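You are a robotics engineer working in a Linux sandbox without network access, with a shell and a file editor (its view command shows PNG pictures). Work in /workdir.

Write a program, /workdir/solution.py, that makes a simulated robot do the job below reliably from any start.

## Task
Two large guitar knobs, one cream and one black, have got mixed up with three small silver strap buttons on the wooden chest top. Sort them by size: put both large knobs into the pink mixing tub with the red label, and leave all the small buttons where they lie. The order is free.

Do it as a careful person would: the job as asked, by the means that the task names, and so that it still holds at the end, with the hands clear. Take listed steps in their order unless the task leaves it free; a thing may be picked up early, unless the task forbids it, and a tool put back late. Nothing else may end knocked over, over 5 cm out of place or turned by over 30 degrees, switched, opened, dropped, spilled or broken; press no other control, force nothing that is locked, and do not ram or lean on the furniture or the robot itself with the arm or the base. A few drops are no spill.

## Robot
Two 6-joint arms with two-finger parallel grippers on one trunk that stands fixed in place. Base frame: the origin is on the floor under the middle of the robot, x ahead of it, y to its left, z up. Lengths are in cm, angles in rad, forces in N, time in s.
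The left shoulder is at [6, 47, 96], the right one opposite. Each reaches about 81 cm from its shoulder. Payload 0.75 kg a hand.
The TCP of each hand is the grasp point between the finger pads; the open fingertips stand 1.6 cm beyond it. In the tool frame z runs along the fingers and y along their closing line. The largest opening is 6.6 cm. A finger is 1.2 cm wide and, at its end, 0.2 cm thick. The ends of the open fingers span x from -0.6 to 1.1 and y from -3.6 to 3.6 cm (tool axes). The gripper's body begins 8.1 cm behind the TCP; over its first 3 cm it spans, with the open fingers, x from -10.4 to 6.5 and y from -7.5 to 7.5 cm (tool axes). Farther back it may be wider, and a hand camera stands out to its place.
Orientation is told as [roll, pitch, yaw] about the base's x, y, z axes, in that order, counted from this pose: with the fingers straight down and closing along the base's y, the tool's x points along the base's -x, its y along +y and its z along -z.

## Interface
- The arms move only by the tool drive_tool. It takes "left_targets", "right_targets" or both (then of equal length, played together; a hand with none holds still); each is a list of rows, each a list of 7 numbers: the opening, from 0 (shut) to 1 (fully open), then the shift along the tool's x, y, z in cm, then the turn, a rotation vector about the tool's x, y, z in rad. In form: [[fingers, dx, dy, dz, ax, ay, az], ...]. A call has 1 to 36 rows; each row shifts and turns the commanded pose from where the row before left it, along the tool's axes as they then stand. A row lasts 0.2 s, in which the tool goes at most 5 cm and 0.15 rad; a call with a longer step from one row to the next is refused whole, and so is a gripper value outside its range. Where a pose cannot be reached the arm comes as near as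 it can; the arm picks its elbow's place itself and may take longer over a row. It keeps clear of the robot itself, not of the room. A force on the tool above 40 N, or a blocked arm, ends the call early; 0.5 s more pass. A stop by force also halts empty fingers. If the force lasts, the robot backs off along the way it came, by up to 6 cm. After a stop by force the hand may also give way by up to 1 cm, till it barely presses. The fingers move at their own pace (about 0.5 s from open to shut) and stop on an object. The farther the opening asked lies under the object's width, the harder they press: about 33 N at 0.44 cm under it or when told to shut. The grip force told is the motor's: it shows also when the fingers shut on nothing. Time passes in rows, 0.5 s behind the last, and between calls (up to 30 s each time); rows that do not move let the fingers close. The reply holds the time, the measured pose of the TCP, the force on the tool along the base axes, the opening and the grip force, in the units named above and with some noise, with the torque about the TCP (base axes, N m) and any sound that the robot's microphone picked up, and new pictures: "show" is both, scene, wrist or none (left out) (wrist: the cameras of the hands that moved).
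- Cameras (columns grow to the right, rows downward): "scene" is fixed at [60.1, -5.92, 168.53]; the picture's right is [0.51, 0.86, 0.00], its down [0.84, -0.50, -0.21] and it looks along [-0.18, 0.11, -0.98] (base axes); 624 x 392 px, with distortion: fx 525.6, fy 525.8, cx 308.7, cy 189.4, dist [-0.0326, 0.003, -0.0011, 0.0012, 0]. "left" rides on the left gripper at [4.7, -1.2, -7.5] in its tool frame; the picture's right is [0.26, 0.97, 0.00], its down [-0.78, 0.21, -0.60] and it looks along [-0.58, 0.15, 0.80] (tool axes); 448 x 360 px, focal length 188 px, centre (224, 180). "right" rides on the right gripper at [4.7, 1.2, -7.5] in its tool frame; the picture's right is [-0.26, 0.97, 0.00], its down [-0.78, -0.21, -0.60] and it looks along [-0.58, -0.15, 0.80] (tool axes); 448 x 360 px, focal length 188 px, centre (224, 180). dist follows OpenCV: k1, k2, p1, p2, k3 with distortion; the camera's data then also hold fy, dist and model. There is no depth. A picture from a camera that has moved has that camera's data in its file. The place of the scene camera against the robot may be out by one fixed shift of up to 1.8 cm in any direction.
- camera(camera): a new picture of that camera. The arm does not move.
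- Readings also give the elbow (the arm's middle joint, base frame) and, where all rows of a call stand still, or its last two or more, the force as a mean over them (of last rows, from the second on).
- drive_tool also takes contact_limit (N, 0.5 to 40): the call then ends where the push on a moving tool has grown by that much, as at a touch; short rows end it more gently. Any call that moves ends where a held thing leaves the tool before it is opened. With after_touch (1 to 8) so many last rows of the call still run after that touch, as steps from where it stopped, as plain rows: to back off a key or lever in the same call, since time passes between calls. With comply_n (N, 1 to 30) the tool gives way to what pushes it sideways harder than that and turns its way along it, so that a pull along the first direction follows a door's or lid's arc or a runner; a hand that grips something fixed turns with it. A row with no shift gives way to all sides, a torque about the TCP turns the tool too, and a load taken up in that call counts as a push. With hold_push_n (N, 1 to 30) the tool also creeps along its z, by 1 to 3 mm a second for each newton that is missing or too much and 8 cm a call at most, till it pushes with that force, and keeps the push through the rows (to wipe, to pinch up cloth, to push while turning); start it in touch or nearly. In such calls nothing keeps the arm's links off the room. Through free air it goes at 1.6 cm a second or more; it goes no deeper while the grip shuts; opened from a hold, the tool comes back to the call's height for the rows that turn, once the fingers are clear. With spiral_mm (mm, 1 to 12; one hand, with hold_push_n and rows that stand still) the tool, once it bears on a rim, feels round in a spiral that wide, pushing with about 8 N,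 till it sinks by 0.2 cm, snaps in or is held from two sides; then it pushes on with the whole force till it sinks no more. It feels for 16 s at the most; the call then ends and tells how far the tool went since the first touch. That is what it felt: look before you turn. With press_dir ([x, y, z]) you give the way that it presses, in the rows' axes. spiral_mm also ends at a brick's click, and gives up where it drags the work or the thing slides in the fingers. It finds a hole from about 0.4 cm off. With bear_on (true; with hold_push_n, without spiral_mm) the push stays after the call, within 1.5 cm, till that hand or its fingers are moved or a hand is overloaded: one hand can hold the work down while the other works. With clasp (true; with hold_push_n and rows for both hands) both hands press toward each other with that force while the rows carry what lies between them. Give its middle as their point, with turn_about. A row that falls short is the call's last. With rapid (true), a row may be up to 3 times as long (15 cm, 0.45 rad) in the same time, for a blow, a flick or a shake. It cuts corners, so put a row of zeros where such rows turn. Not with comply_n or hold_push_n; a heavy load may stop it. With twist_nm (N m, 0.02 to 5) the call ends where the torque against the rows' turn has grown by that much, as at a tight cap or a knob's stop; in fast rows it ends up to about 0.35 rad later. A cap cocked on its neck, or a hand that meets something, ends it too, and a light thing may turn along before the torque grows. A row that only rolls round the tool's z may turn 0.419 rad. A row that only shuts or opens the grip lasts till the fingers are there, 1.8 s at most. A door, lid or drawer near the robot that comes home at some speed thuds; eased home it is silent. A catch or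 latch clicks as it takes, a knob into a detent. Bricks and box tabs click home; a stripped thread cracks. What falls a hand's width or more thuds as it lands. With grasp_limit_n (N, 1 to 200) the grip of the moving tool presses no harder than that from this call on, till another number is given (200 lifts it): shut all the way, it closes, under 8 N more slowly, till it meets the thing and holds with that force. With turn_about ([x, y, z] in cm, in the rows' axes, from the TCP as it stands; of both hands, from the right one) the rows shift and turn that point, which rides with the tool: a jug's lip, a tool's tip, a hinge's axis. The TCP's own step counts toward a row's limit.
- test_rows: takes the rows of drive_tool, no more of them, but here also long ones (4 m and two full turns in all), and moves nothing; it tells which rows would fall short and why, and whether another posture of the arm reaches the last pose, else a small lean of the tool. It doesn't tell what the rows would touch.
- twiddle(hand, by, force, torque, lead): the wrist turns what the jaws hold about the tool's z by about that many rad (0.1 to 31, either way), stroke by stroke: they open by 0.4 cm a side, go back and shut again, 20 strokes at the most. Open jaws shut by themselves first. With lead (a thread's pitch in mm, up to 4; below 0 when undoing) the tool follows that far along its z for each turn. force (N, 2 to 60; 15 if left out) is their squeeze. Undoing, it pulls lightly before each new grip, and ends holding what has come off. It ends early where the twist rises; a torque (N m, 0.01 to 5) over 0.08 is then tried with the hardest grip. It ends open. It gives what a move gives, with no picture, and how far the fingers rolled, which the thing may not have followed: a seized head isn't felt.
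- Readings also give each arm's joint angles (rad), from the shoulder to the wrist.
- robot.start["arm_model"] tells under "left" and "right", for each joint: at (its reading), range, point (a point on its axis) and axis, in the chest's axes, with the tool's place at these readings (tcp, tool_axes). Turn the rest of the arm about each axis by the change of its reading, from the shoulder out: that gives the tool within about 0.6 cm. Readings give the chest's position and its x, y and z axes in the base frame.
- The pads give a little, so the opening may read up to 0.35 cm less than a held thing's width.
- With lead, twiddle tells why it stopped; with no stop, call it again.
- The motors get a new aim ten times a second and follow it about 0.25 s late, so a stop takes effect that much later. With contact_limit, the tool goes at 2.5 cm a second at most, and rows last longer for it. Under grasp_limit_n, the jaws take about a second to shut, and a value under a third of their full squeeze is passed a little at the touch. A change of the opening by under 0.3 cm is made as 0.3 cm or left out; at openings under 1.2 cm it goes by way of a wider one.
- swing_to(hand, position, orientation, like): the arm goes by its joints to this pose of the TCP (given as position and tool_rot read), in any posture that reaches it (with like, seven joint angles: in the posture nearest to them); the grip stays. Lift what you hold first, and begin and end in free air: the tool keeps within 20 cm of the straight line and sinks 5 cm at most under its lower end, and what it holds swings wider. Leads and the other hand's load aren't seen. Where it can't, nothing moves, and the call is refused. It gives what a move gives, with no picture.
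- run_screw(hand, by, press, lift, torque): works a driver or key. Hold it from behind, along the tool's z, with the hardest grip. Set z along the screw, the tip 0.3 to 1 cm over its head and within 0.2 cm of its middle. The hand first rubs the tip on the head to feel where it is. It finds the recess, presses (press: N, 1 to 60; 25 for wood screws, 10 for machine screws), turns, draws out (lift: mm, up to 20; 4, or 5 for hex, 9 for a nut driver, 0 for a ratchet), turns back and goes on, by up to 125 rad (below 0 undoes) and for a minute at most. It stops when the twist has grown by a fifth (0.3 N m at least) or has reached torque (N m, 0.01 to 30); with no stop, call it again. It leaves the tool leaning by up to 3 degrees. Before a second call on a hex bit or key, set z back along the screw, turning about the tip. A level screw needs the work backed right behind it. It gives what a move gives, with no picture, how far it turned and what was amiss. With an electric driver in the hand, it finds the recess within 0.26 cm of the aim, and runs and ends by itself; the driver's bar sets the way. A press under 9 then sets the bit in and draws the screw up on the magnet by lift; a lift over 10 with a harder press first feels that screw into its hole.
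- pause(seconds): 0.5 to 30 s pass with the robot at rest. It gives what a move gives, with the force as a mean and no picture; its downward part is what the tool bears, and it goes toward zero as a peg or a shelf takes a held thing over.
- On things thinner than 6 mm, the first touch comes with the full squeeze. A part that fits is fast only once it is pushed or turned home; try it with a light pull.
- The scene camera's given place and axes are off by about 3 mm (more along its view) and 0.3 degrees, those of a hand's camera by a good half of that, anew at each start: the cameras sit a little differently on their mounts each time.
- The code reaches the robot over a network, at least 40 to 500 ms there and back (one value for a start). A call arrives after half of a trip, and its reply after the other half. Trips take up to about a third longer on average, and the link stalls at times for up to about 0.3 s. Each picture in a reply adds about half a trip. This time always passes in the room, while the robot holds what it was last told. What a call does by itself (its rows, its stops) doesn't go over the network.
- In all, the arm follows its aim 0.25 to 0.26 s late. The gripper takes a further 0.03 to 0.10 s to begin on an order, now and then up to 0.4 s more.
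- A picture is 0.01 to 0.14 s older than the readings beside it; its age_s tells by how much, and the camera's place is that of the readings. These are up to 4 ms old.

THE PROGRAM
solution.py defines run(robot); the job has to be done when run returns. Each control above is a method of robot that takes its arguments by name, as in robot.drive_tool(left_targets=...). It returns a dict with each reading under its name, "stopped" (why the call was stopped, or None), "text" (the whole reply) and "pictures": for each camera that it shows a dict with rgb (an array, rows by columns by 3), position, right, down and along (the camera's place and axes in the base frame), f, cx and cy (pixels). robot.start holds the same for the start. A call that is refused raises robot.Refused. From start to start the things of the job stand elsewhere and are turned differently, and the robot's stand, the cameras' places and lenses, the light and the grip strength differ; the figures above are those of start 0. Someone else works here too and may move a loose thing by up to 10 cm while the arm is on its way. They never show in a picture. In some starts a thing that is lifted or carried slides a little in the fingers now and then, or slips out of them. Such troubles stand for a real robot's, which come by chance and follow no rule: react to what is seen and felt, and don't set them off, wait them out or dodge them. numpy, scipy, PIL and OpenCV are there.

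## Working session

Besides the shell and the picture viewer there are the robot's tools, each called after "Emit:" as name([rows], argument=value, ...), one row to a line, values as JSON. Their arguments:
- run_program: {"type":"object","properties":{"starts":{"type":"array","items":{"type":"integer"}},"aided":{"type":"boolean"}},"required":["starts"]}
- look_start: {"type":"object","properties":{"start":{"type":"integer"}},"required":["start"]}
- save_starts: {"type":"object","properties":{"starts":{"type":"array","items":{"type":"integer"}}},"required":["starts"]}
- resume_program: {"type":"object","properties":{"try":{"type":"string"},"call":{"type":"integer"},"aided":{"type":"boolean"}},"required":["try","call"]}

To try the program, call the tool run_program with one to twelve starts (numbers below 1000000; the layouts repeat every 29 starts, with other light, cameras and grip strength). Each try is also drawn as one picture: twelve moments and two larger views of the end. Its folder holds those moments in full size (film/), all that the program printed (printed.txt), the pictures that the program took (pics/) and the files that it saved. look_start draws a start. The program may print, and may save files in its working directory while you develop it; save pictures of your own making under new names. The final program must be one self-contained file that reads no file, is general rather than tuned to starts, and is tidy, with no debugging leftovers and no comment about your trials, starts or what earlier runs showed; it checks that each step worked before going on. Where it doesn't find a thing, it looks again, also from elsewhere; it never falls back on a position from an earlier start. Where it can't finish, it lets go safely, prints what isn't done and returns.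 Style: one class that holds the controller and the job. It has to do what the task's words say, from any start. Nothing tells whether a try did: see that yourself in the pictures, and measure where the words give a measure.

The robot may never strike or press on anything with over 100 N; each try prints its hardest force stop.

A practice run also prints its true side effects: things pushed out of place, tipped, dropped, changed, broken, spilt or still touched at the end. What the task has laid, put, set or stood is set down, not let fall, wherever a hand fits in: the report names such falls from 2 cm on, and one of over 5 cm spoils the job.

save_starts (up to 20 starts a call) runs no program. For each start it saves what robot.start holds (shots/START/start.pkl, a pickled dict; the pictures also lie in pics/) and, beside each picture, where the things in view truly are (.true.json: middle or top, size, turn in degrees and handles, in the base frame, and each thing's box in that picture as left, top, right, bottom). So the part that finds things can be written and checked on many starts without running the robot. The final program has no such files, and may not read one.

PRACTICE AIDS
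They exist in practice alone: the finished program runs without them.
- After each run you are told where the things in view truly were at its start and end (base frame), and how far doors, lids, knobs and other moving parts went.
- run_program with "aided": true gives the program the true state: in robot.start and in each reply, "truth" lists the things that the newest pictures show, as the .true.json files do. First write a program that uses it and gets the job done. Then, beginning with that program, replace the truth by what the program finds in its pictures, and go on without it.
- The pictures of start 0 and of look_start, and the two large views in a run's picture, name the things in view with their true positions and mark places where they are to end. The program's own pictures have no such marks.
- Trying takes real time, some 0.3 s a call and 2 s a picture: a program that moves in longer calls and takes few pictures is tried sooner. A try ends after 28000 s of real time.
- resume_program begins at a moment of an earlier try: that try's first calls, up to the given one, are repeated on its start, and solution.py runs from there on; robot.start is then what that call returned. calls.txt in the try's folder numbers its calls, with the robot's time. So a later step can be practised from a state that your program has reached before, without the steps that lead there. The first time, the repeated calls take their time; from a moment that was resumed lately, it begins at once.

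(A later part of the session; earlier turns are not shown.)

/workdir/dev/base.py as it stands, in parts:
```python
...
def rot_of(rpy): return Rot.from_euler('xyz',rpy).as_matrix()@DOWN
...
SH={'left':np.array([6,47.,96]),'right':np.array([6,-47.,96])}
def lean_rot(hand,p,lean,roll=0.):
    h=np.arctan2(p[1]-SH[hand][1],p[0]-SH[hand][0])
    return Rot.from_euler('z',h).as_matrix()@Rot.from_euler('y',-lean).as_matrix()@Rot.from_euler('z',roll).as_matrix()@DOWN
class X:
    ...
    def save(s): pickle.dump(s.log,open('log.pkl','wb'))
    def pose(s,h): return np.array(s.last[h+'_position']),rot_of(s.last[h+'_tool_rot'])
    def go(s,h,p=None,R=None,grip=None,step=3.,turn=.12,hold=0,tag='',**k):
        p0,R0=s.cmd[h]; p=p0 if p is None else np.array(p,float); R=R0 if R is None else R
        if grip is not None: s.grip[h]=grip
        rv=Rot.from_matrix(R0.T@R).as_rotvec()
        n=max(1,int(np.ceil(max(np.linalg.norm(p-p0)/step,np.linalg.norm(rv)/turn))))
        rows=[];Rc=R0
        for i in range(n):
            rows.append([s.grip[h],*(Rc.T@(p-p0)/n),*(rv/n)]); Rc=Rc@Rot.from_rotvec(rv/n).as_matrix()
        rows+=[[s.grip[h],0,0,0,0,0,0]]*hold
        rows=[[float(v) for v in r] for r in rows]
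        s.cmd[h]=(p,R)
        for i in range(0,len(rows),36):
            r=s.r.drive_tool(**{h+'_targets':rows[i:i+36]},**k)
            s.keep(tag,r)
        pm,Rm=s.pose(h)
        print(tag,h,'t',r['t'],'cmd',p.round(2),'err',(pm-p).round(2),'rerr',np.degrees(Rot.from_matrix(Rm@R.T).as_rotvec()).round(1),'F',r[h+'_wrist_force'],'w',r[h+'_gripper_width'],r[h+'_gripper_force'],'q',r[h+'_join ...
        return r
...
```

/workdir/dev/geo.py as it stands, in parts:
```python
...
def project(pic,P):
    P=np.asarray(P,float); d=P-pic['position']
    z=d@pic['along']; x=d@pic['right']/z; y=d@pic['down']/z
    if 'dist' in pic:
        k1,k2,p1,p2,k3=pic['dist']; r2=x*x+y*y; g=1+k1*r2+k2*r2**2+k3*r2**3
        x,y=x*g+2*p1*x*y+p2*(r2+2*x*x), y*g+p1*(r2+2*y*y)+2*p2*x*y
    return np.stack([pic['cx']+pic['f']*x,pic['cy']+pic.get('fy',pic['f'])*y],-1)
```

View /workdir/dev/a.png

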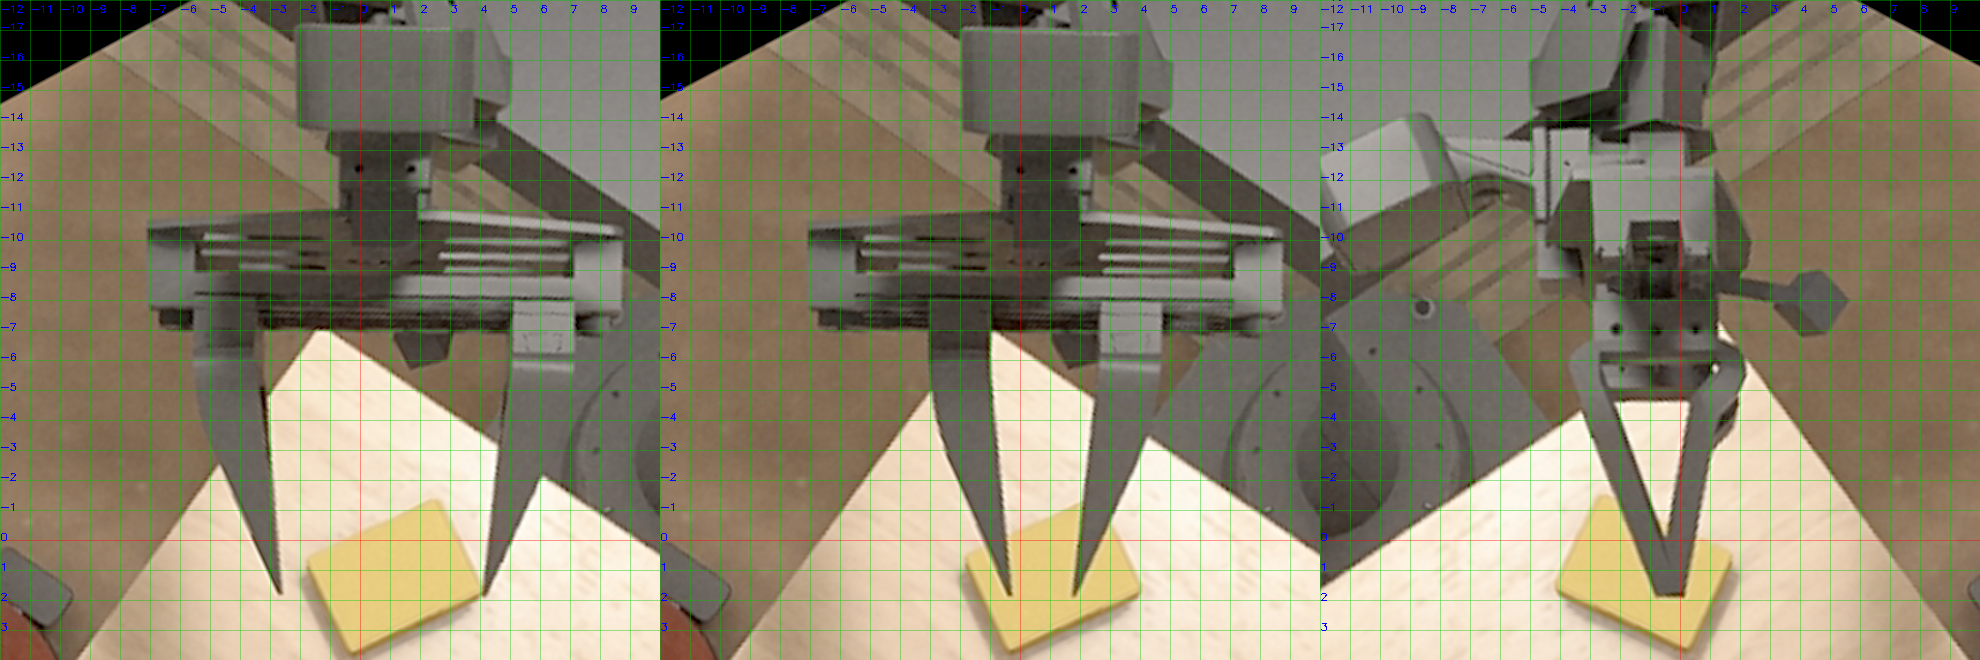

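```bash
cd /workdir; python3 -c "
import sys;sys.path.insert(0,'dev')
from base import *; from geo import *
L=pickle.load(open('runs/003_start0/log.pkl','rb'))
out=[]
for i in [10,12,13,15,17,18]:
    r=L[i][1]; pic=r['pictures']['right']; im=pic['rgb'][:,:,::-1].copy()
    for t in r['truth']:
        if 'knob' in t['name'] or 'button' in t['name']:
            u=project(pic,t['centre']); cv2.circle(im,tuple(int(v) for v in u),2,(0,0,255),-1)
    p=np.array(r['right_position']); R=rot_of(r['right_tool_rot']); w=r['right_gripper_width']
    for s in (-1,1):
      for x in (-.6,0,.6):
        u=project(pic,p+R@[x,s*w/2,1.6]); cv2.circle(im,tuple(int(v) for v in u),1,(0,255,0),-1)
    print(R.T@(pic['position']-p),R.T@pic['along'],R.T@pic['right'])
    out.append(cv2.resize(im,None,fx=1.4,fy=1.4,interpolation=cv2.INTER_CUBIC))
cv2.imwrite('dev/a.png',np.vstack([np.hstack(out[:3]),np.hstack(out[3:])]))
"; ls runs/003_start0/pics | tail -8
```

```text
[ 4.71701148  1.31091214 -7.5282144 ] [-0.57585933 -0.15277439  0.80318742] [-2.56903352e-01  9.66381609e-01 -4.03505809e-04]
[ 4.70827817  1.32205347 -7.50117933] [-0.57617518 -0.15215846  0.80299805] [-2.55651803e-01  9.66817533e-01 -2.70001870e-04]
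[ 4.71584703  1.3217474  -7.49647721] [-0.57658709 -0.15213338  0.80266897] [-2.55669536e-01  9.66757031e-01 -4.38449925e-04]
[ 4.69990644  1.26529011 -7.50283416] [-0.57731584 -0.15154209  0.80233212] [-0.25609773  0.96662321 -0.00170184]
[ 4.73905667  1.30484629 -7.52647447] [-0.57653597 -0.15272076  0.8026502 ] [-2.57146059e-01  9.66285582e-01 -8.64759894e-04]
[ 4.70677276  1.29652058 -7.5129438 ] [-0.57623206 -0.15233247  0.80295748] [-2.56155864e-01  9.66554706e-01 -4.39557818e-04]
019_right.json
019_right.png
019_scene.json
019_scene.png
020_right.json
020_right.png
020_scene.json
020_scene.png
```

View /workdir/dev/a.png

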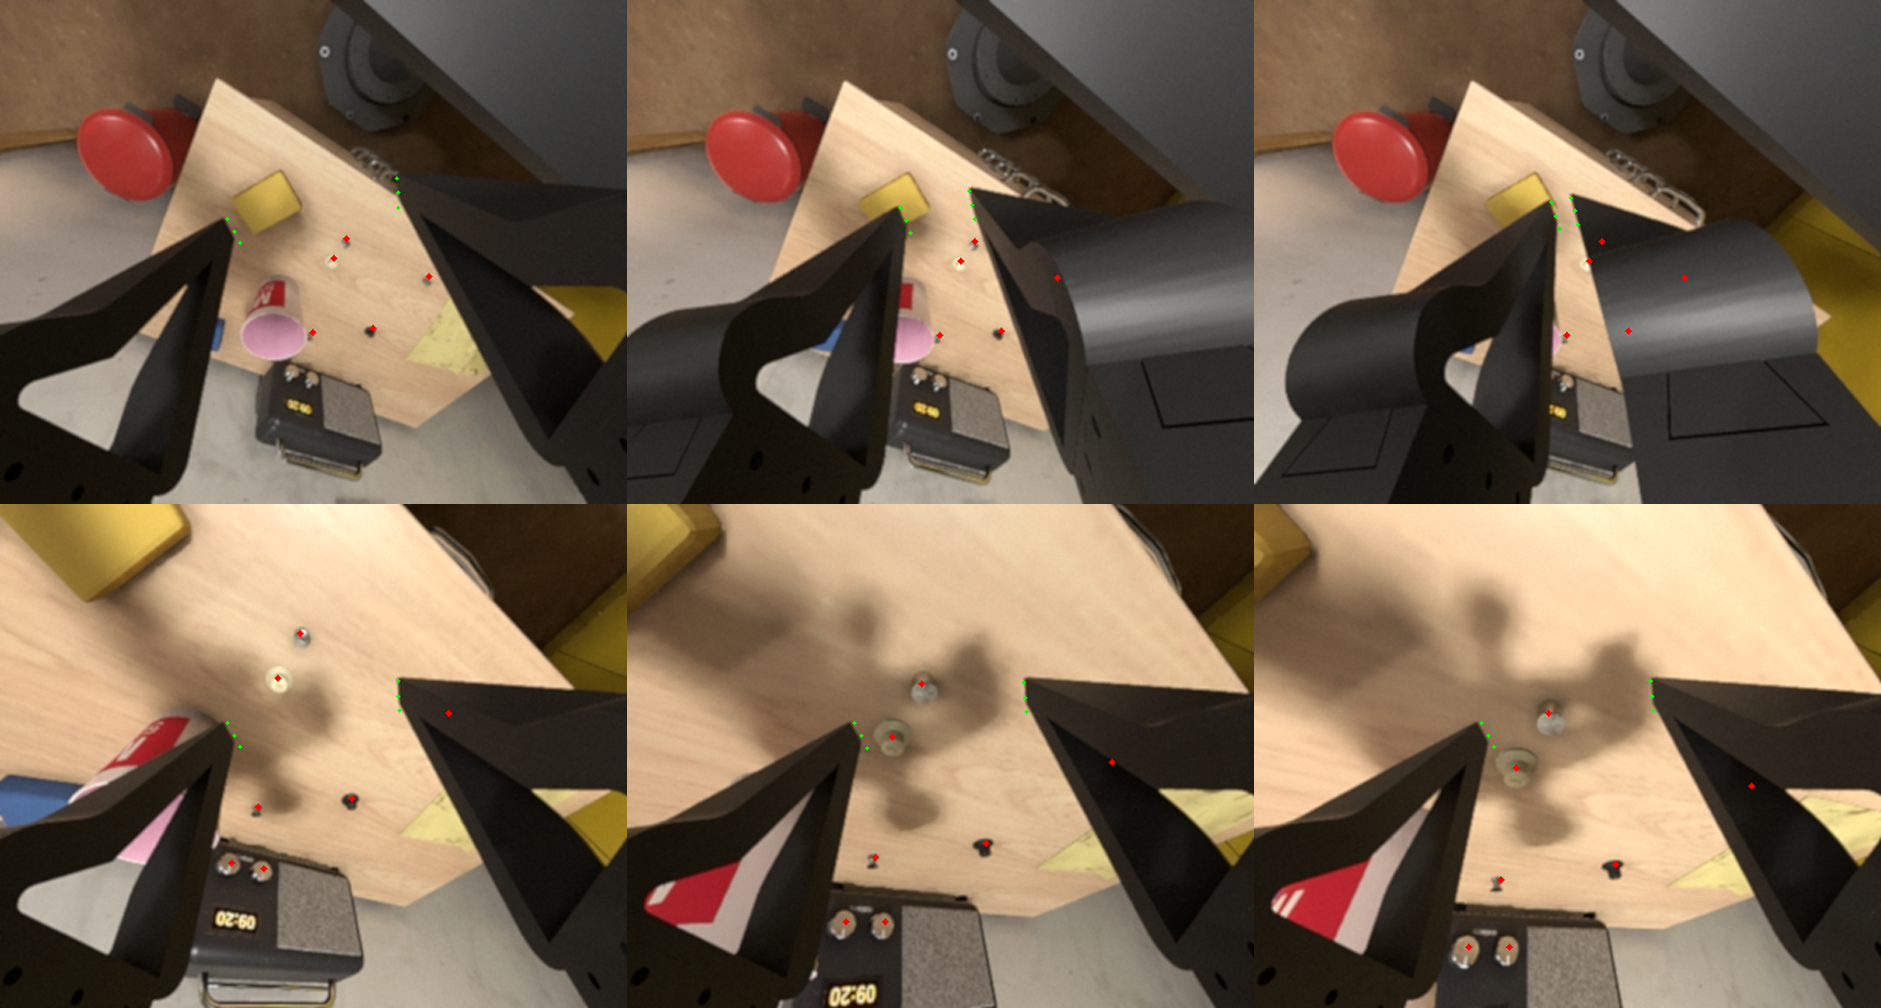

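```bash
cd /workdir; python3 -c "
import sys,json;sys.path.insert(0,'dev')
from base import *; from geo import *
for i in range(0,40):
    d=pickle.load(open(f'shots/{i}/start.pkl','rb')); s=str(i)
    for c in ['scene','left','right']:
        pic=d['pictures'][c]; E=[]
        for t in json.load(open(f'shots/{i}/pics/000_{c}.true.json'))['things']:
            if t['name'] in('cream volume knob','black volume knob','chrome strap button'):
                b=t['box']; E.append(np.array([(b[0]+b[2])/2,(b[1]+b[3])/2])-project(pic,t['centre']))
        if E: s+=f'  {c} {np.mean(E,0).round(1)} sd {np.std(E,0).round(1)}'
    print(s)
" | head -24
python3 -c "
import sys,json;sys.path.insert(0,'/workdir/dev')
from base import *; from geo import *
out=[]
for i in range(0,40):
    d=pickle.load(open(f'/workdir/shots/{i}/start.pkl','rb'))
    for c in ['scene','left','right']:
        pic=d['pictures'][c]; T=json.load(open(f'/workdir/shots/{i}/pics/000_{c}.true.json'))['things']
        t=[t for t in T if t['name'] in (['black volume knob'] if c!='right' else ['yellow sanding sponge'])]
        if not t: out.append(np.zeros((120,120,3),'uint8')); continue
        u=project(pic,t[0]['centre']); im=cv2.getRectSubPix(pic['rgb'][:,:,::-1].copy(),(60,60),tuple(map(float,u))); im=cv2.resize(im,(120,120)); cv2.circle(im,(60,60),1,(0,0,255),-1); out.append(im)
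cv2.imwrite('/workdir/dev/a.png',np.vstack([np.hstack(out[k:k+15]) for k in range(0,120,15)]))
"
```

```text
Traceback (most recent call last):
  File "<string>", line 10, in <module>
    b=t['box']; E.append(np.array([(b[0]+b[2])/2,(b[1]+b[3])/2])-project(pic,t['centre']))
      ~^^^^^^^
KeyError: 'box'
```

View /workdir/dev/a.png

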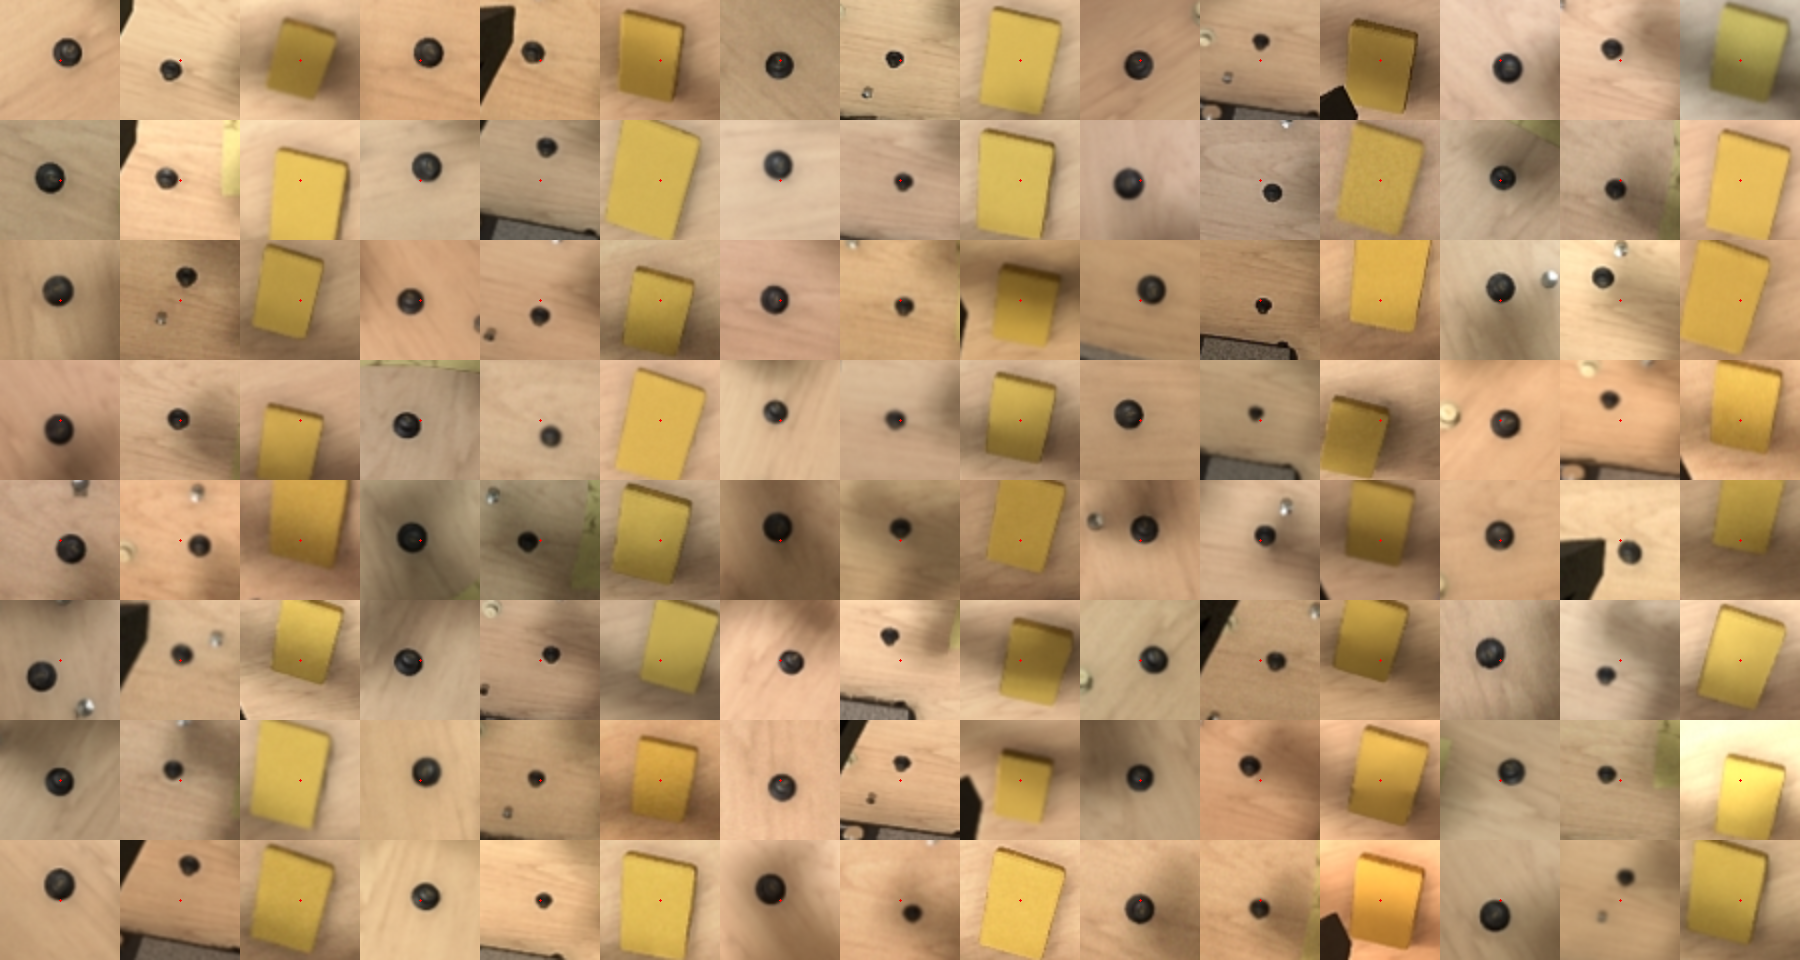

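```bash
cd /workdir; python3 - <<'E'
s=open('dev/base.py').read()
s=s.replace("p0,R0=s.cmd[h]; p=p0","p0,R0=s.pose(h); p=p0")
s=s.replace("r['stopped'])","r['stopped'],[l for l in r['text'].split('\\n') if not l.startswith(('left_','right_','chest','t:')) and 'joints allow' not in l])")
s+='''
def true(r,name):
    return np.array([t for t in r['truth'] if t['name']==name][0]['centre'])
def need_lean(h,p,D=58.):
    for l in np.arange(0,1.2,.01):
        R=lean_rot(h,p,l)
        if np.linalg.norm(p-20*R[:,2]-SH[h])<=D: return l
'''
open('dev/base.py','w').write(s)
E
cat dev/base.py - > solution.py <<'E'
def run(robot):
    x=X(robot); h='right'
    k=true(robot.start,'cream volume knob'); tub=true(robot.start,'stained mixing tub')
    x.go('left',[30,35,110],tag='park')
    l=need_lean(h,k); R=lean_rot(h,k,l); print('lean',l)
    tip=np.array([k[0],k[1],75.6])
    p=tip-R[:,2]*1.6
    x.go(h,p-R[:,2]*12,R,tag='over',hold=1,grip=.6)
    x.go(h,p-R[:,2]*12,R,tag='over',hold=2,show='wrist')
    x.go(h,p-R[:,2]*4,R,tag='over',hold=1)
    x.go(h,p-R[:,2]*4,R,tag='over',hold=2,show='wrist')
    x.go(h,p-R[:,2]*1.5,R,tag='over',hold=2,show='wrist')
    x.go(h,p,R,tag='down',step=.5,hold=2,show='wrist')
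    x.go(h,tag='shut',grip=0,hold=3,show='wrist')
    x.go(h,p-R[:,2]*3,R,tag='lift',step=1,show='wrist')
    t=np.array([tub[0],tub[1],90.]); l=need_lean(h,t); R2=lean_rot(h,t,l); print('lean',l)
    p1=p-R[:,2]*14
    x.go(h,p1,R,tag='lift')
    x.go(h,t,R2,tag='tub',hold=1)
    x.go(h,t,R2,tag='tub',hold=2,show='both')
    t[2]=85.5
    x.go(h,t,R2,tag='in',step=1,hold=2,show='both')
    x.go(h,tag='open',grip=.42,hold=3,show='both')
    t[2]=92
    x.go(h,t,R2,tag='out',step=1,hold=2,show='both')
    x.go(h,[35,-20,100],lean_rot(h,[35,-20,100],0),tag='away',show='both')
    print(true(x.last,'cream volume knob'))
    x.save()
E
```

```text
(no output)
```

Emit:
run_program(starts=[0], aided=true)

```text
start 0: the program ran to its end; ended at 32 s after 16 calls; force stops 0; side effects: none; picture: runs/004_start0/film.png
truly, at the start (base frame, cm): cream volume knob middle [46.2, -0.1, 75.7], turned 93.0 degrees; stained mixing tub middle [57.0, -5.0, 80.8], turned -10.0 degrees; black volume knob middle [56.6, 16.5, 75.7], turned -70.0 degrees; chrome strap button middle [40.7, 17.7, 75.6], turned -30.0 degrees; chrome strap button middle [64.0, 5.9, 75.6], turned 164.0 degrees; chrome strap button middle [41.8, -0.3, 75.6], turned 158.0 degrees; tack cloth middle [47.0, 37.1, 75.2], its own corners [[34.5, 45.4, 75.1], [38.8, 24.2, 75.1], [59.7, 29.1, 75.3], [55.3, 49.6, 75.1]], 95% lying open; yellow sanding sponge middle [42.0, -15.0, 76.3]; red wiping rag middle [75.0, 28.5, 116.3], its own corners [[73.6, 38.5, 106.4], [74.0, 19.3, 106.6], [75.9, 19.4, 106.8], [75.5, 38.2, 107.1]], 8% lying open; shop radio volume knob middle [70.1, 9.8, 80.6], turned to 0.0 degrees (shut 0.0, open 270.0); top template chest drawer middle [49.4, 12.0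, 64.7], slid to 0.0 (shut 0.0, open 39.3); shop radio tuning knob middle [70.1, 5.1, 80.6], turned to 0.0 degrees (shut 0.0, open 270.0)
truly, at the end (base frame, cm): cream volume knob middle [69.3, 2.5, 75.9], turned 106.0 degrees; stained mixing tub middle [57.0, -5.0, 80.8], turned -10.0 degrees; black volume knob middle [56.6, 16.5, 75.7], turned -70.0 degrees; chrome strap button middle [40.7, 17.7, 75.6], turned -30.0 degrees; chrome strap button middle [64.0, 5.9, 75.6], turned 164.0 degrees; chrome strap button middle [41.8, -0.3, 75.6], turned 158.0 degrees; yellow sanding sponge middle [42.0, -15.0, 76.3]; tack cloth middle [47.0, 37.1, 75.2], its own corners [[34.5, 45.4, 75.1], [38.8, 24.2, 75.1], [59.7, 29.1, 75.3], [55.3, 49.6, 75.1]], 95% lying open
truly, parts that move: shop radio volume knob turns from 0 (shut) to 270 (open) degrees: 0 at the start, 0 to 0 on the way, 0 at the end; top template chest drawer slides from 0 (shut) to 393 (open) mm: 0 at the start, 0 to 0 on the way, 0 at the end; shop radio tuning knob turns from 0 (shut) to 270 (open) degrees: 0 at the start, 0 to 0 on the way, 0 at the end; second template chest drawer slides from 0 (shut) to 393 (open) mm: 0 at the start, 0 to 0 on the way, 0 at the end; third template chest drawer slides from 0 (shut) to 393 (open) mm: 0 at the start, 0 to 0 on the way, 0 at the end
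r right t 7.8 cmd [45.51 -0.9  81.1 ] err [ 0.06 -0.16 -0.11] rerr [-0.5  0.1 -0.2] F [-17.3, -19.5, 2.9] w 4.01 0.2 q [0.86, 0.96, 0.0, 0.869, -0.003, 1.129, 0.002] None []
over right t 9.1 cmd [45.51 -0.9  81.1 ] err [ 0.18  0.02 -0.04] rerr [-0.1 -0.1 -0.2] F [-18.7, -22.0, 2.0] w 4.01 0.0 q [0.86, 0.963, 0.0, 0.86, -0.002, 1.129, 0.002] None []
over right t 10.6 cmd [45.82 -0.54 78.64] err [-0.06 -0.1   0.04] rerr [0.  0.1 0.1] F [-18.0, -21.7, 3.6] w 4.01 0.0 q [0.86, 1.012, 0.0, 0.85, 0.003, 1.093, -0.005] None []
down right t 12.6 cmd [46.   -0.33 77.17] err [ 0.13  0.12 -0.04] rerr [0.2 0.  0.2] F [-9.1, -10.5, 3.1] w 4.01 0.0 q [0.86, 1.063, 0.0, 0.801, 0.003, 1.087, -0.007] None []
shut right t 14.4 cmd [46.13 -0.21 77.13] err [0.05 0.07 0.01] rerr [ 0.1  0.1 -0. ] F [-17.7, -19.9, 3.1] w 2.05 33.6 q [0.86, 1.068, 0.0, 0.789, 0.003, 1.094, -0.007] None []
lift right t 16.1 cmd [45.63 -0.76 80.12] err [-0.25 -0.34 -2.36] rerr [-1.1  1.   0.2] F [20.6, 22.8, -7.2] w 2.03 33.3 q [0.862, 1.019, 0.0, 0.864, 0.0, 1.096, -0.005] None []
lean 0.49
lift right t 18.2 cmd [44.28 -2.34 90.92] err [ 0.21  0.14 -2.6 ] rerr [-0.6  0.4 -0.2] F [-13.4, -15.8, -3.6] w 0.0 25.5 q [0.862, 0.812, 0.0, 0.906, -0.003, 1.248, 0.003] stopped in row 5 (right hand): the held thing left the tool; the commanded pose is now the measured one ['stopped in row 5 (right hand): the held thing left the tool; the commanded pose is now the measured one']
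tub right t 20.2 cmd [57. -5. 90.] err [-0.28  0.06  0.61] rerr [0.3 0.1 0.2] F [-23.0, -17.7, -0.8] w 0.0 25.7 q [0.691, 0.859, 0.0, 0.808, 0.007, 0.983, -0.003] None []
tub right t 21.5 cmd [57. -5. 90.] err [-0.08  0.1  -0.03] rerr [ 0.3  0.1 -0.1] F [-21.6, -18.5, -0.4] w 0.0 25.4 q [0.689, 0.873, 0.0, 0.803, 0.007, 0.974, -0.002] None []
in right t 23.9 cmd [57.  -5.  85.5] err [0.42 0.14 0.6 ] rerr [ 0.4 -0.6  0. ] F [4.1, 4.1, 6.0] w 0.0 25.6 q [0.688, 0.918, 0.0, 0.852, -0.002, 0.871, -0.002] None []
open right t 26.3 cmd [57.42 -4.86 86.1 ] err [-0.07 -0.04 -0.03] rerr [-0.1  0.3 -0.1] F [-3.3, -3.0, 0.2] w 2.79 0.0 q [0.686, 0.918, 0.0, 0.852, 0.0, 0.876, -0.002] None []
out right t 28.9 cmd [57. -5. 92.] err [-0.14 -0.45 -3.5 ] rerr [-1.7  1.6 -0.1] F [9.1, 7.4, -6.4] w 2.79 0.1 q [0.686, 0.901, 0.0, 0.787, -0.005, 1.005, -0.002] None []
away right t 31.8 cmd [ 35. -20. 100.] err [0.33 0.23 1.1 ] rerr [ 0.9 -1.4 -0. ] F [13.4, 11.9, 2.5] w 2.79 0.0 q [0.75, 0.129, 0.0, 1.573, -0.005, 1.414, 0.002] None []
[69.3  2.5 75.9]
```

```bash
cd /workdir; cat > dev/show.py <<'E'
import sys,pickle,cv2,numpy as np
def sheet(ims,cols,name='dev/a.png'):
    h=max(i.shape[0] for i in ims); w=max(i.shape[1] for i in ims)
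    ims=[cv2.copyMakeBorder(i,0,h-i.shape[0],0,w-i.shape[1],0) for i in ims]
    while len(ims)%cols: ims.append(ims[0]*0)
    cv2.imwrite(name,np.vstack([np.hstack(ims[i:i+cols]) for i in range(0,len(ims),cols)]))
E
python3 -c "
import sys;sys.path.insert(0,'dev')
from base import *; from geo import *; from show import *
L=pickle.load(open('runs/004_start0/log.pkl','rb'))
out=[]
for i,(tag,r,c) in enumerate(L):
    if 'right' in r['pictures'] and 3<i<14:
        im=r['pictures']['right']['rgb'][60:240,140:320,::-1].copy(); im=cv2.resize(im,None,fx=2.5,fy=2.5,interpolation=cv2.INTER_CUBIC)
        cv2.putText(im,f'{i} {tag}',(5,20),0,.6,(0,255,0),2); out.append(im)
    print(i,tag,[(t['centre'],t['tilt']) for t in r.get('truth',[]) if 'cream' in t['name']])
sheet(out,4)
"
```

```text
0 start [([46.2, -0.1, 75.7], 0)]
1 park [([46.2, -0.1, 75.7], 0)]
2 over [([46.2, -0.1, 75.7], 0)]
3 over [([46.2, -0.1, 75.7], 0)]
4 over [([46.2, -0.1, 75.7], 0)]
5 over [([46.2, -0.1, 75.7], 0)]
6 over [([46.2, -0.1, 75.7], 0)]
7 down [([46.2, -0.1, 75.7], 0)]
8 shut [([46.4, -0.2, 75.8], 1)]
9 lift [([45.5, -1.2, 76.4], 1)]
10 lift [([68.6, 2.7, 76.0], 110)]
11 tub [([69.3, 2.5, 75.9], 110)]
12 tub [([69.3, 2.5, 75.9], 110)]
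13 in [([69.3, 2.5, 75.9], 110)]
14 open [([69.3, 2.5, 75.9], 110)]
15 out [([69.3, 2.5, 75.9], 110)]
16 away [([69.3, 2.5, 75.9], 110)]
```

View /workdir/dev/a.png

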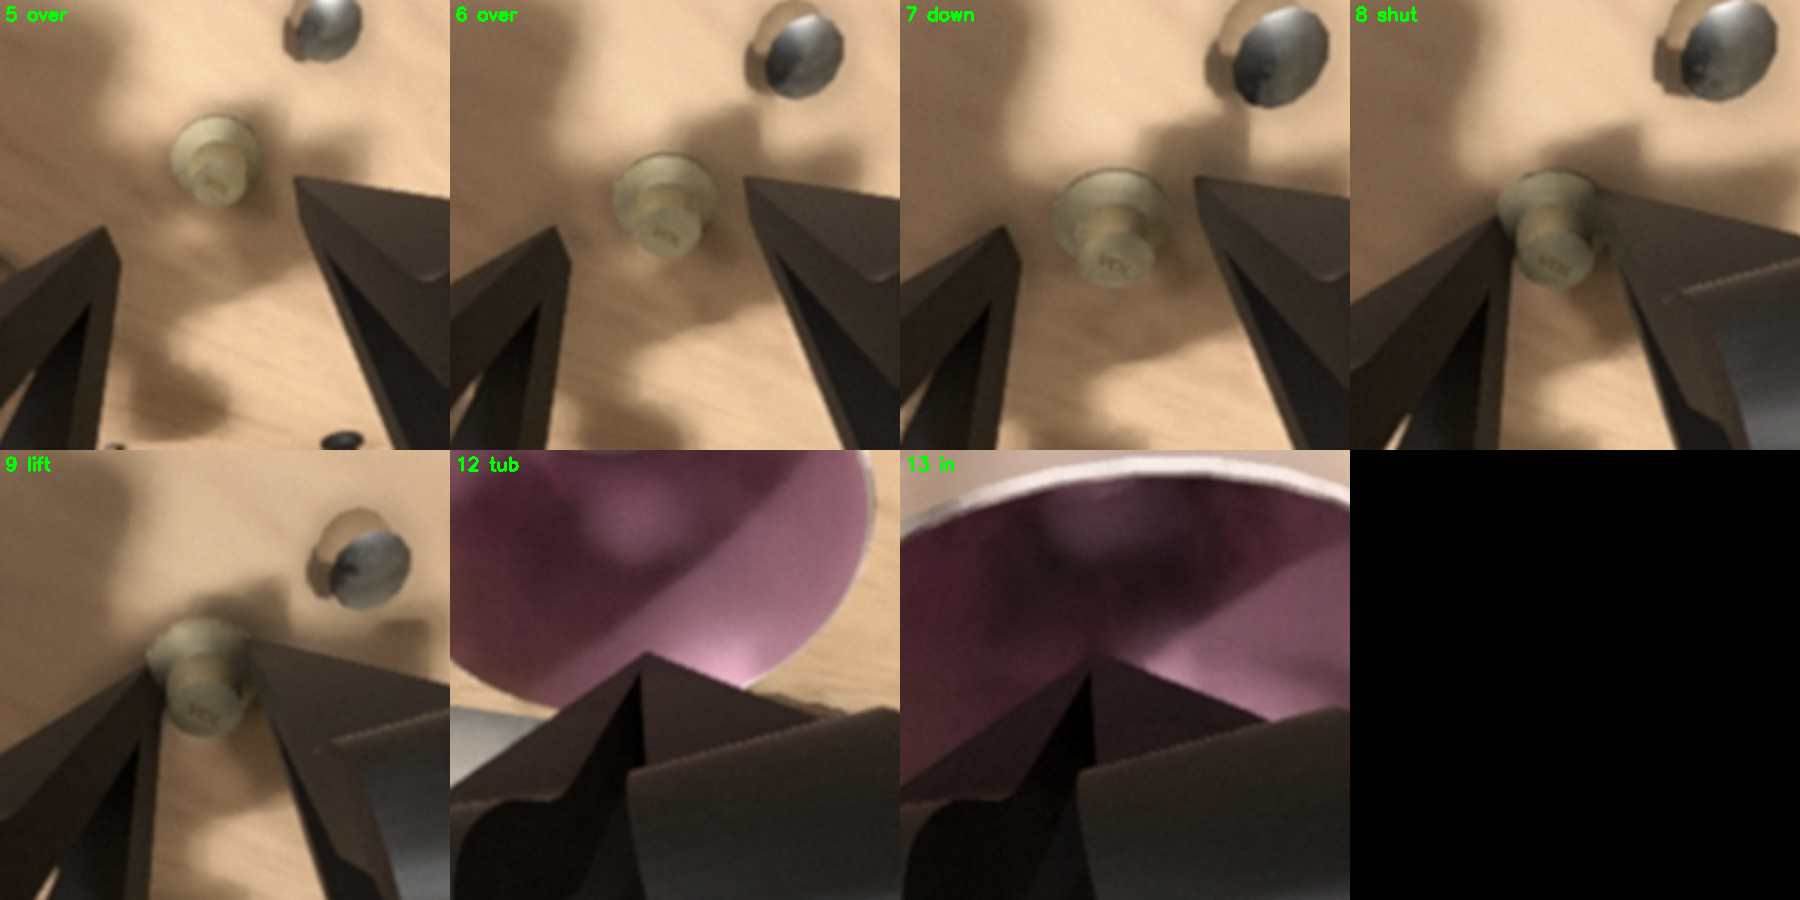

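```bash
cd /workdir; cat dev/base.py - > solution.py <<'E'
def run(robot):
    x=X(robot); h='right'
    k=true(robot.start,'cream volume knob'); tub=true(robot.start,'stained mixing tub')
    x.go('left',[30,35,110],tag='park')
    l=need_lean(h,k); R=lean_rot(h,k,l); print('lean',l)
    tip=np.array([k[0],k[1],76.3])
    p=tip-R[:,2]*1.6
    x.go(h,p-R[:,2]*12,R,tag='over',hold=1,grip=.6)
    x.go(h,p-R[:,2]*4,R,tag='over',hold=1)
    x.go(h,p-R[:,2]*1.5,R,tag='over',hold=2)
    for dz in [0,.2,.4]:
        x.go(h,p-[0,0,dz],R,tag='down',step=.5,hold=2)
        x.go(h,tag='shut',grip=0,hold=3,show='wrist',grasp_limit_n=12)
        print('KNOB',[(t['centre'],t['tilt']) for t in x.last['truth'] if 'cream' in t['name']])
        if dz<.4: x.go(h,tag='open',grip=.45,hold=2)
    x.go(h,p-R[:,2]*6,R,tag='lift',step=1,show='wrist')
    print('KNOB',[(t['centre'],t['tilt']) for t in x.last['truth'] if 'cream' in t['name']])
    t=np.array([tub[0],tub[1],91.]); l=need_lean(h,t); R2=lean_rot(h,t,l); print('lean',l)
    p1=p-R[:,2]*16
    x.go(h,p1,R,tag='lift')
    x.go(h,t,R2,tag='tub',hold=1)
    x.go(h,t,R2,tag='tub',hold=2,show='both')
    print('KNOB',[(t['centre'],t['tilt']) for t in x.last['truth'] if 'cream' in t['name']])
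    t[2]=85.5
    x.go(h,t,R2,tag='in',step=1,hold=2,show='both')
    print('KNOB',[(t['centre'],t['tilt']) for t in x.last['truth'] if 'cream' in t['name']])
    x.go(h,tag='open',grip=.35,hold=3,show='both')
    t[2]=95
    x.go(h,t,R2,tag='out',step=1,hold=2,show='both')
    x.go(h,[35,-20,100],lean_rot(h,[35,-20,100],0),tag='away',show='both')
    print(true(x.last,'cream volume knob'))
    x.save()
E
```

```text
(no output)
```

Emit:
run_program(starts=[0], aided=true)

```text
start 0: the program ran to its end; ended at 43 s after 20 calls; force stops 0; side effects: none; picture: runs/005_start0/film.png
truly, at the start (base frame, cm): cream volume knob middle [46.2, -0.1, 75.7], turned 93.0 degrees; stained mixing tub middle [57.0, -5.0, 80.8], turned -10.0 degrees; black volume knob middle [56.6, 16.5, 75.7], turned -70.0 degrees; chrome strap button middle [40.7, 17.7, 75.6], turned -30.0 degrees; chrome strap button middle [64.0, 5.9, 75.6], turned 164.0 degrees; chrome strap button middle [41.8, -0.3, 75.6], turned 158.0 degrees; tack cloth middle [47.0, 37.1, 75.2], its own corners [[34.5, 45.4, 75.1], [38.8, 24.2, 75.1], [59.7, 29.1, 75.3], [55.3, 49.6, 75.1]], 95% lying open; yellow sanding sponge middle [42.0, -15.0, 76.3]; red wiping rag middle [75.0, 28.5, 116.3], its own corners [[73.6, 38.5, 106.4], [74.0, 19.3, 106.6], [75.9, 19.4, 106.8], [75.5, 38.2, 107.1]], 8% lying open; shop radio volume knob middle [70.1, 9.8, 80.6], turned to 0.0 degrees (shut 0.0, open 270.0); top template chest drawer middle [49.4, 12.0, 64.7], slid to 0.0 (shut 0.0, open 39.3); shop radio tuning knob middle [70.1, 5.1, 80.6], turned to 0.0 degrees (shut 0.0, open 270.0)
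truly, at the end (base frame, cm): cream volume knob middle [58.7, -3.8, 76.1], turned 84.0 degrees; stained mixing tub middle [57.0, -5.0, 80.8], turned -10.0 degrees; black volume knob middle [56.6, 16.5, 75.7], turned -70.0 degrees; chrome strap button middle [40.7, 17.7, 75.6], turned -30.0 degrees; chrome strap button middle [64.0, 5.9, 75.6], turned 164.0 degrees; chrome strap button middle [41.8, -0.3, 75.6], turned 158.0 degrees; yellow sanding sponge middle [42.0, -15.0, 76.3]; tack cloth middle [47.0, 37.1, 75.2], its own corners [[34.5, 45.4, 75.1], [38.8, 24.2, 75.1], [59.7, 29.1, 75.3], [55.3, 49.6, 75.1]], 95% lying open
truly, parts that move: shop radio volume knob turns from 0 (shut) to 270 (open) degrees: 0 at the start, 0 to 0 on the way, 0 at the end; top template chest drawer slides from 0 (shut) to 393 (open) mm: 0 at the start, 0 to 0 on the way, 0 at the end; shop radio tuning knob turns from 0 (shut) to 270 (open) degrees: 0 at the start, 0 to 0 on the way, 0 at the end; second template chest drawer slides from 0 (shut) to 393 (open) mm: 0 at the start, 0 to 0 on the way, 0 at the end; third template chest drawer slides from 0 (shut) to 393 (open) mm: 0 at the start, 0 to 0 on the way, 0 at the end
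0.0 q [0.862, 1.042, 0.0, 0.815, 0.0, 1.086, -0.002] None []
down right t 16.2 cmd [46.   -0.33 77.67] err [0.09 0.04 0.22] rerr [ 0.2 -0.1 -0. ] F [-5.0, -5.9, 4.2] w 2.94 0.1 q [0.862, 1.044, 0.0, 0.813, 0.0, 1.093, -0.002] None []
shut right t 18.5 cmd [46.09 -0.29 77.89] err [-0.04 -0.01 -0.22] rerr [-0.2  0.1  0.4] F [8.6, 12.5, 4.4] w 1.65 10.1 q [0.862, 1.049, 0.0, 0.81, 0.002, 1.093, -0.01] None []
KNOB [([46.4, -0.1, 75.7], 0)]
open right t 20.6 cmd [46.05 -0.3  77.67] err [-0.04 -0.03  0.01] rerr [-0.2 -0.   0.1] F [7.0, 7.6, 1.1] w 2.96 0.1 q [0.862, 1.047, 0.0, 0.81, 0.0, 1.096, -0.009] None []
down right t 21.9 cmd [46.   -0.33 77.47] err [ 0.03 -0.   -0.02] rerr [ 0.1 -0.1  0.2] F [2.6, 3.0, 2.4] w 2.96 0.1 q [0.862, 1.049, 0.0, 0.819, 0.0, 1.082, -0.005] None []
shut right t 24.2 cmd [46.03 -0.33 77.45] err [-0.05  0.02 -0.03] rerr [ 0.1  0.1 -0.4] F [-7.9, -9.7, 2.3] w 1.86 10.1 q [0.862, 1.049, 0.0, 0.819, 0.003, 1.082, 0.002] None []
KNOB [([46.4, -0.1, 75.8], 0)]
lift right t 26.4 cmd [45.27 -1.19 83.76] err [-0.19 -0.29 -2.28] rerr [-1.4  1.2 -0.1] F [19.2, 21.7, -5.9] w 1.84 9.8 q [0.862, 0.946, 0.0, 0.878, -0.002, 1.161, 0.0] None []
KNOB [([45.4, -1.3, 79.8], 1)]
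lean 0.5
lift right t 28.3 cmd [44.04 -2.62 93.58] err [-0.11 -0.21 -0.32] rerr [-0.7  0.6 -0.1] F [-1.0, -0.2, -9.1] w 1.84 10.4 q [0.862, 0.749, 0.0, 0.855, -0.002, 1.365, 0.0] None []
tub right t 30.2 cmd [57. -5. 91.] err [-0.19  0.09  2.77] rerr [ 1.8 -1.1  0.3] F [-22.3, -17.6, -2.4] w 1.84 9.6 q [0.688, 0.81, 0.0, 0.806, 0.016, 0.991, -0.01] None []
tub right t 31.5 cmd [57. -5. 91.] err [ 0.13 -0.02  0.  ] rerr [ 0.1 -0.1 -0.2] F [-21.4, -18.4, -1.8] w 1.84 9.9 q [0.688, 0.862, 0.0, 0.792, 0.0, 0.984, 0.0] None []
KNOB [([57.9, -4.5, 89.5], 19)]
in right t 34.1 cmd [57.  -5.  85.5] err [0.33 0.16 0.61] rerr [ 0.7 -0.8 -0.2] F [6.3, 3.1, 5.2] w 1.84 9.6 q [0.688, 0.904, 0.0, 0.883, -0.002, 0.838, 0.003] None []
KNOB [([58.2, -4.3, 84.6], 20)]
open right t 36.4 cmd [57.33 -4.84 86.11] err [-0.08 -0.02 -0.08] rerr [-0.1  0.3 -0.1] F [-3.7, -2.8, 0.5] w 2.36 0.1 q [0.688, 0.904, 0.0, 0.883, 0.0, 0.843, 0.003] None []
out right t 39.5 cmd [57. -5. 95.] err [-0.2  -0.1  -3.67] rerr [-2.   1.9 -0. ] F [-0.5, -1.4, -8.7] w 2.36 0.1 q [0.691, 0.895, 0.0, 0.702, -0.007, 1.093, 0.002] None []
away right t 42.5 cmd [ 35. -20. 100.] err [0.38 0.1  1.25] rerr [ 1.2 -1.6  0.1] F [13.0, 11.6, 2.4] w 2.36 0.1 q [0.747, 0.12, 0.0, 1.58, -0.003, 1.407, -0.003] None []
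[58.7 -3.8 76.1]
```

```bash
cd /workdir; cut -c1-135 runs/005_start0/printed.txt;  python3 -c "
import sys;sys.path.insert(0,'dev')
from base import *; from geo import *; from show import *
L=pickle.load(open('runs/005_start0/log.pkl','rb'))
out=[]
for i,(tag,r,c) in enumerate(L):
    if 'right' in r['pictures'] and 3<i and tag!='away':
        im=r['pictures']['right']['rgb'][:,:,::-1].copy()
        if i<14: im=cv2.resize(im[100:190,175:287],None,fx=4,fy=4,interpolation=cv2.INTER_CUBIC)
        cv2.putText(im,f'{i} {tag}',(5,20),0,.6,(0,255,0),2); out.append(im)
sheet(out,4)
"
```

```text
park left t 1.9 cmd [ 30.  35. 110.] err [ 0.3  -0.2  -0.16] rerr [-0.2  0.1 -0.1] F [12.0, -6.4, 5.7] w 6.59 0.0 q [0.464, -0.274, 0.0
lean 0.19
over right t 4.8 cmd [44.53 -2.05 89.66] err [-0.31 -0.13  0.16] rerr [-0.1  0.1 -0.3] F [-18.1, -20.6, -1.4] w 4.01 0.1 q [0.866, 0.78
over right t 6.3 cmd [45.51 -0.9  81.8 ] err [0.1  0.15 0.15] rerr [-0.2  0.3  0. ] F [-18.0, -20.2, 2.0] w 4.01 0.0 q [0.862, 0.962, 0
over right t 7.7 cmd [45.82 -0.54 79.34] err [ 0.11  0.13 -0.04] rerr [ 0.3 -0.1  0. ] F [-12.9, -16.1, 3.9] w 4.01 0.0 q [0.862, 1.011
down right t 9.4 cmd [46.   -0.33 77.87] err [-0.04 -0.07  0.04] rerr [0.2 0.  0. ] F [-17.8, -20.6, 3.8] w 4.01 0.0 q [0.862, 1.037, 0
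shut right t 12.7 cmd [45.96 -0.4  77.91] err [ 0.21  0.18 -0.01] rerr [ 0.3 -0.4 -0. ] F [8.6, 10.0, 4.8] w 1.54 9.8 q [0.86, 1.044, 0
KNOB [([46.4, -0.2, 75.7], 0)]
open right t 14.8 cmd [46.17 -0.22 77.9 ] err [-0.04 -0.01  0.01] rerr [-0.1  0.1 -0. ] F [5.7, 6.3, -0.1] w 2.94 0.0 q [0.862, 1.042, 
down right t 16.2 cmd [46.   -0.33 77.67] err [0.09 0.04 0.22] rerr [ 0.2 -0.1 -0. ] F [-5.0, -5.9, 4.2] w 2.94 0.1 q [0.862, 1.044, 0.
shut right t 18.5 cmd [46.09 -0.29 77.89] err [-0.04 -0.01 -0.22] rerr [-0.2  0.1  0.4] F [8.6, 12.5, 4.4] w 1.65 10.1 q [0.862, 1.049,
KNOB [([46.4, -0.1, 75.7], 0)]
open right t 20.6 cmd [46.05 -0.3  77.67] err [-0.04 -0.03  0.01] rerr [-0.2 -0.   0.1] F [7.0, 7.6, 1.1] w 2.96 0.1 q [0.862, 1.047, 0
down right t 21.9 cmd [46.   -0.33 77.47] err [ 0.03 -0.   -0.02] rerr [ 0.1 -0.1  0.2] F [2.6, 3.0, 2.4] w 2.96 0.1 q [0.862, 1.049, 0
shut right t 24.2 cmd [46.03 -0.33 77.45] err [-0.05  0.02 -0.03] rerr [ 0.1  0.1 -0.4] F [-7.9, -9.7, 2.3] w 1.86 10.1 q [0.862, 1.049
KNOB [([46.4, -0.1, 75.8], 0)]
lift right t 26.4 cmd [45.27 -1.19 83.76] err [-0.19 -0.29 -2.28] rerr [-1.4  1.2 -0.1] F [19.2, 21.7, -5.9] w 1.84 9.8 q [0.862, 0.946
KNOB [([45.4, -1.3, 79.8], 1)]
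lean 0.5
lift right t 28.3 cmd [44.04 -2.62 93.58] err [-0.11 -0.21 -0.32] rerr [-0.7  0.6 -0.1] F [-1.0, -0.2, -9.1] w 1.84 10.4 q [0.862, 0.74
tub right t 30.2 cmd [57. -5. 91.] err [-0.19  0.09  2.77] rerr [ 1.8 -1.1  0.3] F [-22.3, -17.6, -2.4] w 1.84 9.6 q [0.688, 0.81, 0.0,
tub right t 31.5 cmd [57. -5. 91.] err [ 0.13 -0.02  0.  ] rerr [ 0.1 -0.1 -0.2] F [-21.4, -18.4, -1.8] w 1.84 9.9 q [0.688, 0.862, 0.0
KNOB [([57.9, -4.5, 89.5], 19)]
in right t 34.1 cmd [57.  -5.  85.5] err [0.33 0.16 0.61] rerr [ 0.7 -0.8 -0.2] F [6.3, 3.1, 5.2] w 1.84 9.6 q [0.688, 0.904, 0.0, 0.88
KNOB [([58.2, -4.3, 84.6], 20)]
open right t 36.4 cmd [57.33 -4.84 86.11] err [-0.08 -0.02 -0.08] rerr [-0.1  0.3 -0.1] F [-3.7, -2.8, 0.5] w 2.36 0.1 q [0.688, 0.904,
out right t 39.5 cmd [57. -5. 95.] err [-0.2  -0.1  -3.67] rerr [-2.   1.9 -0. ] F [-0.5, -1.4, -8.7] w 2.36 0.1 q [0.691, 0.895, 0.0, 
away right t 42.5 cmd [ 35. -20. 100.] err [0.38 0.1  1.25] rerr [ 1.2 -1.6  0.1] F [13.0, 11.6, 2.4] w 2.36 0.1 q [0.747, 0.12, 0.0, 1
[58.7 -3.8 76.1]
```

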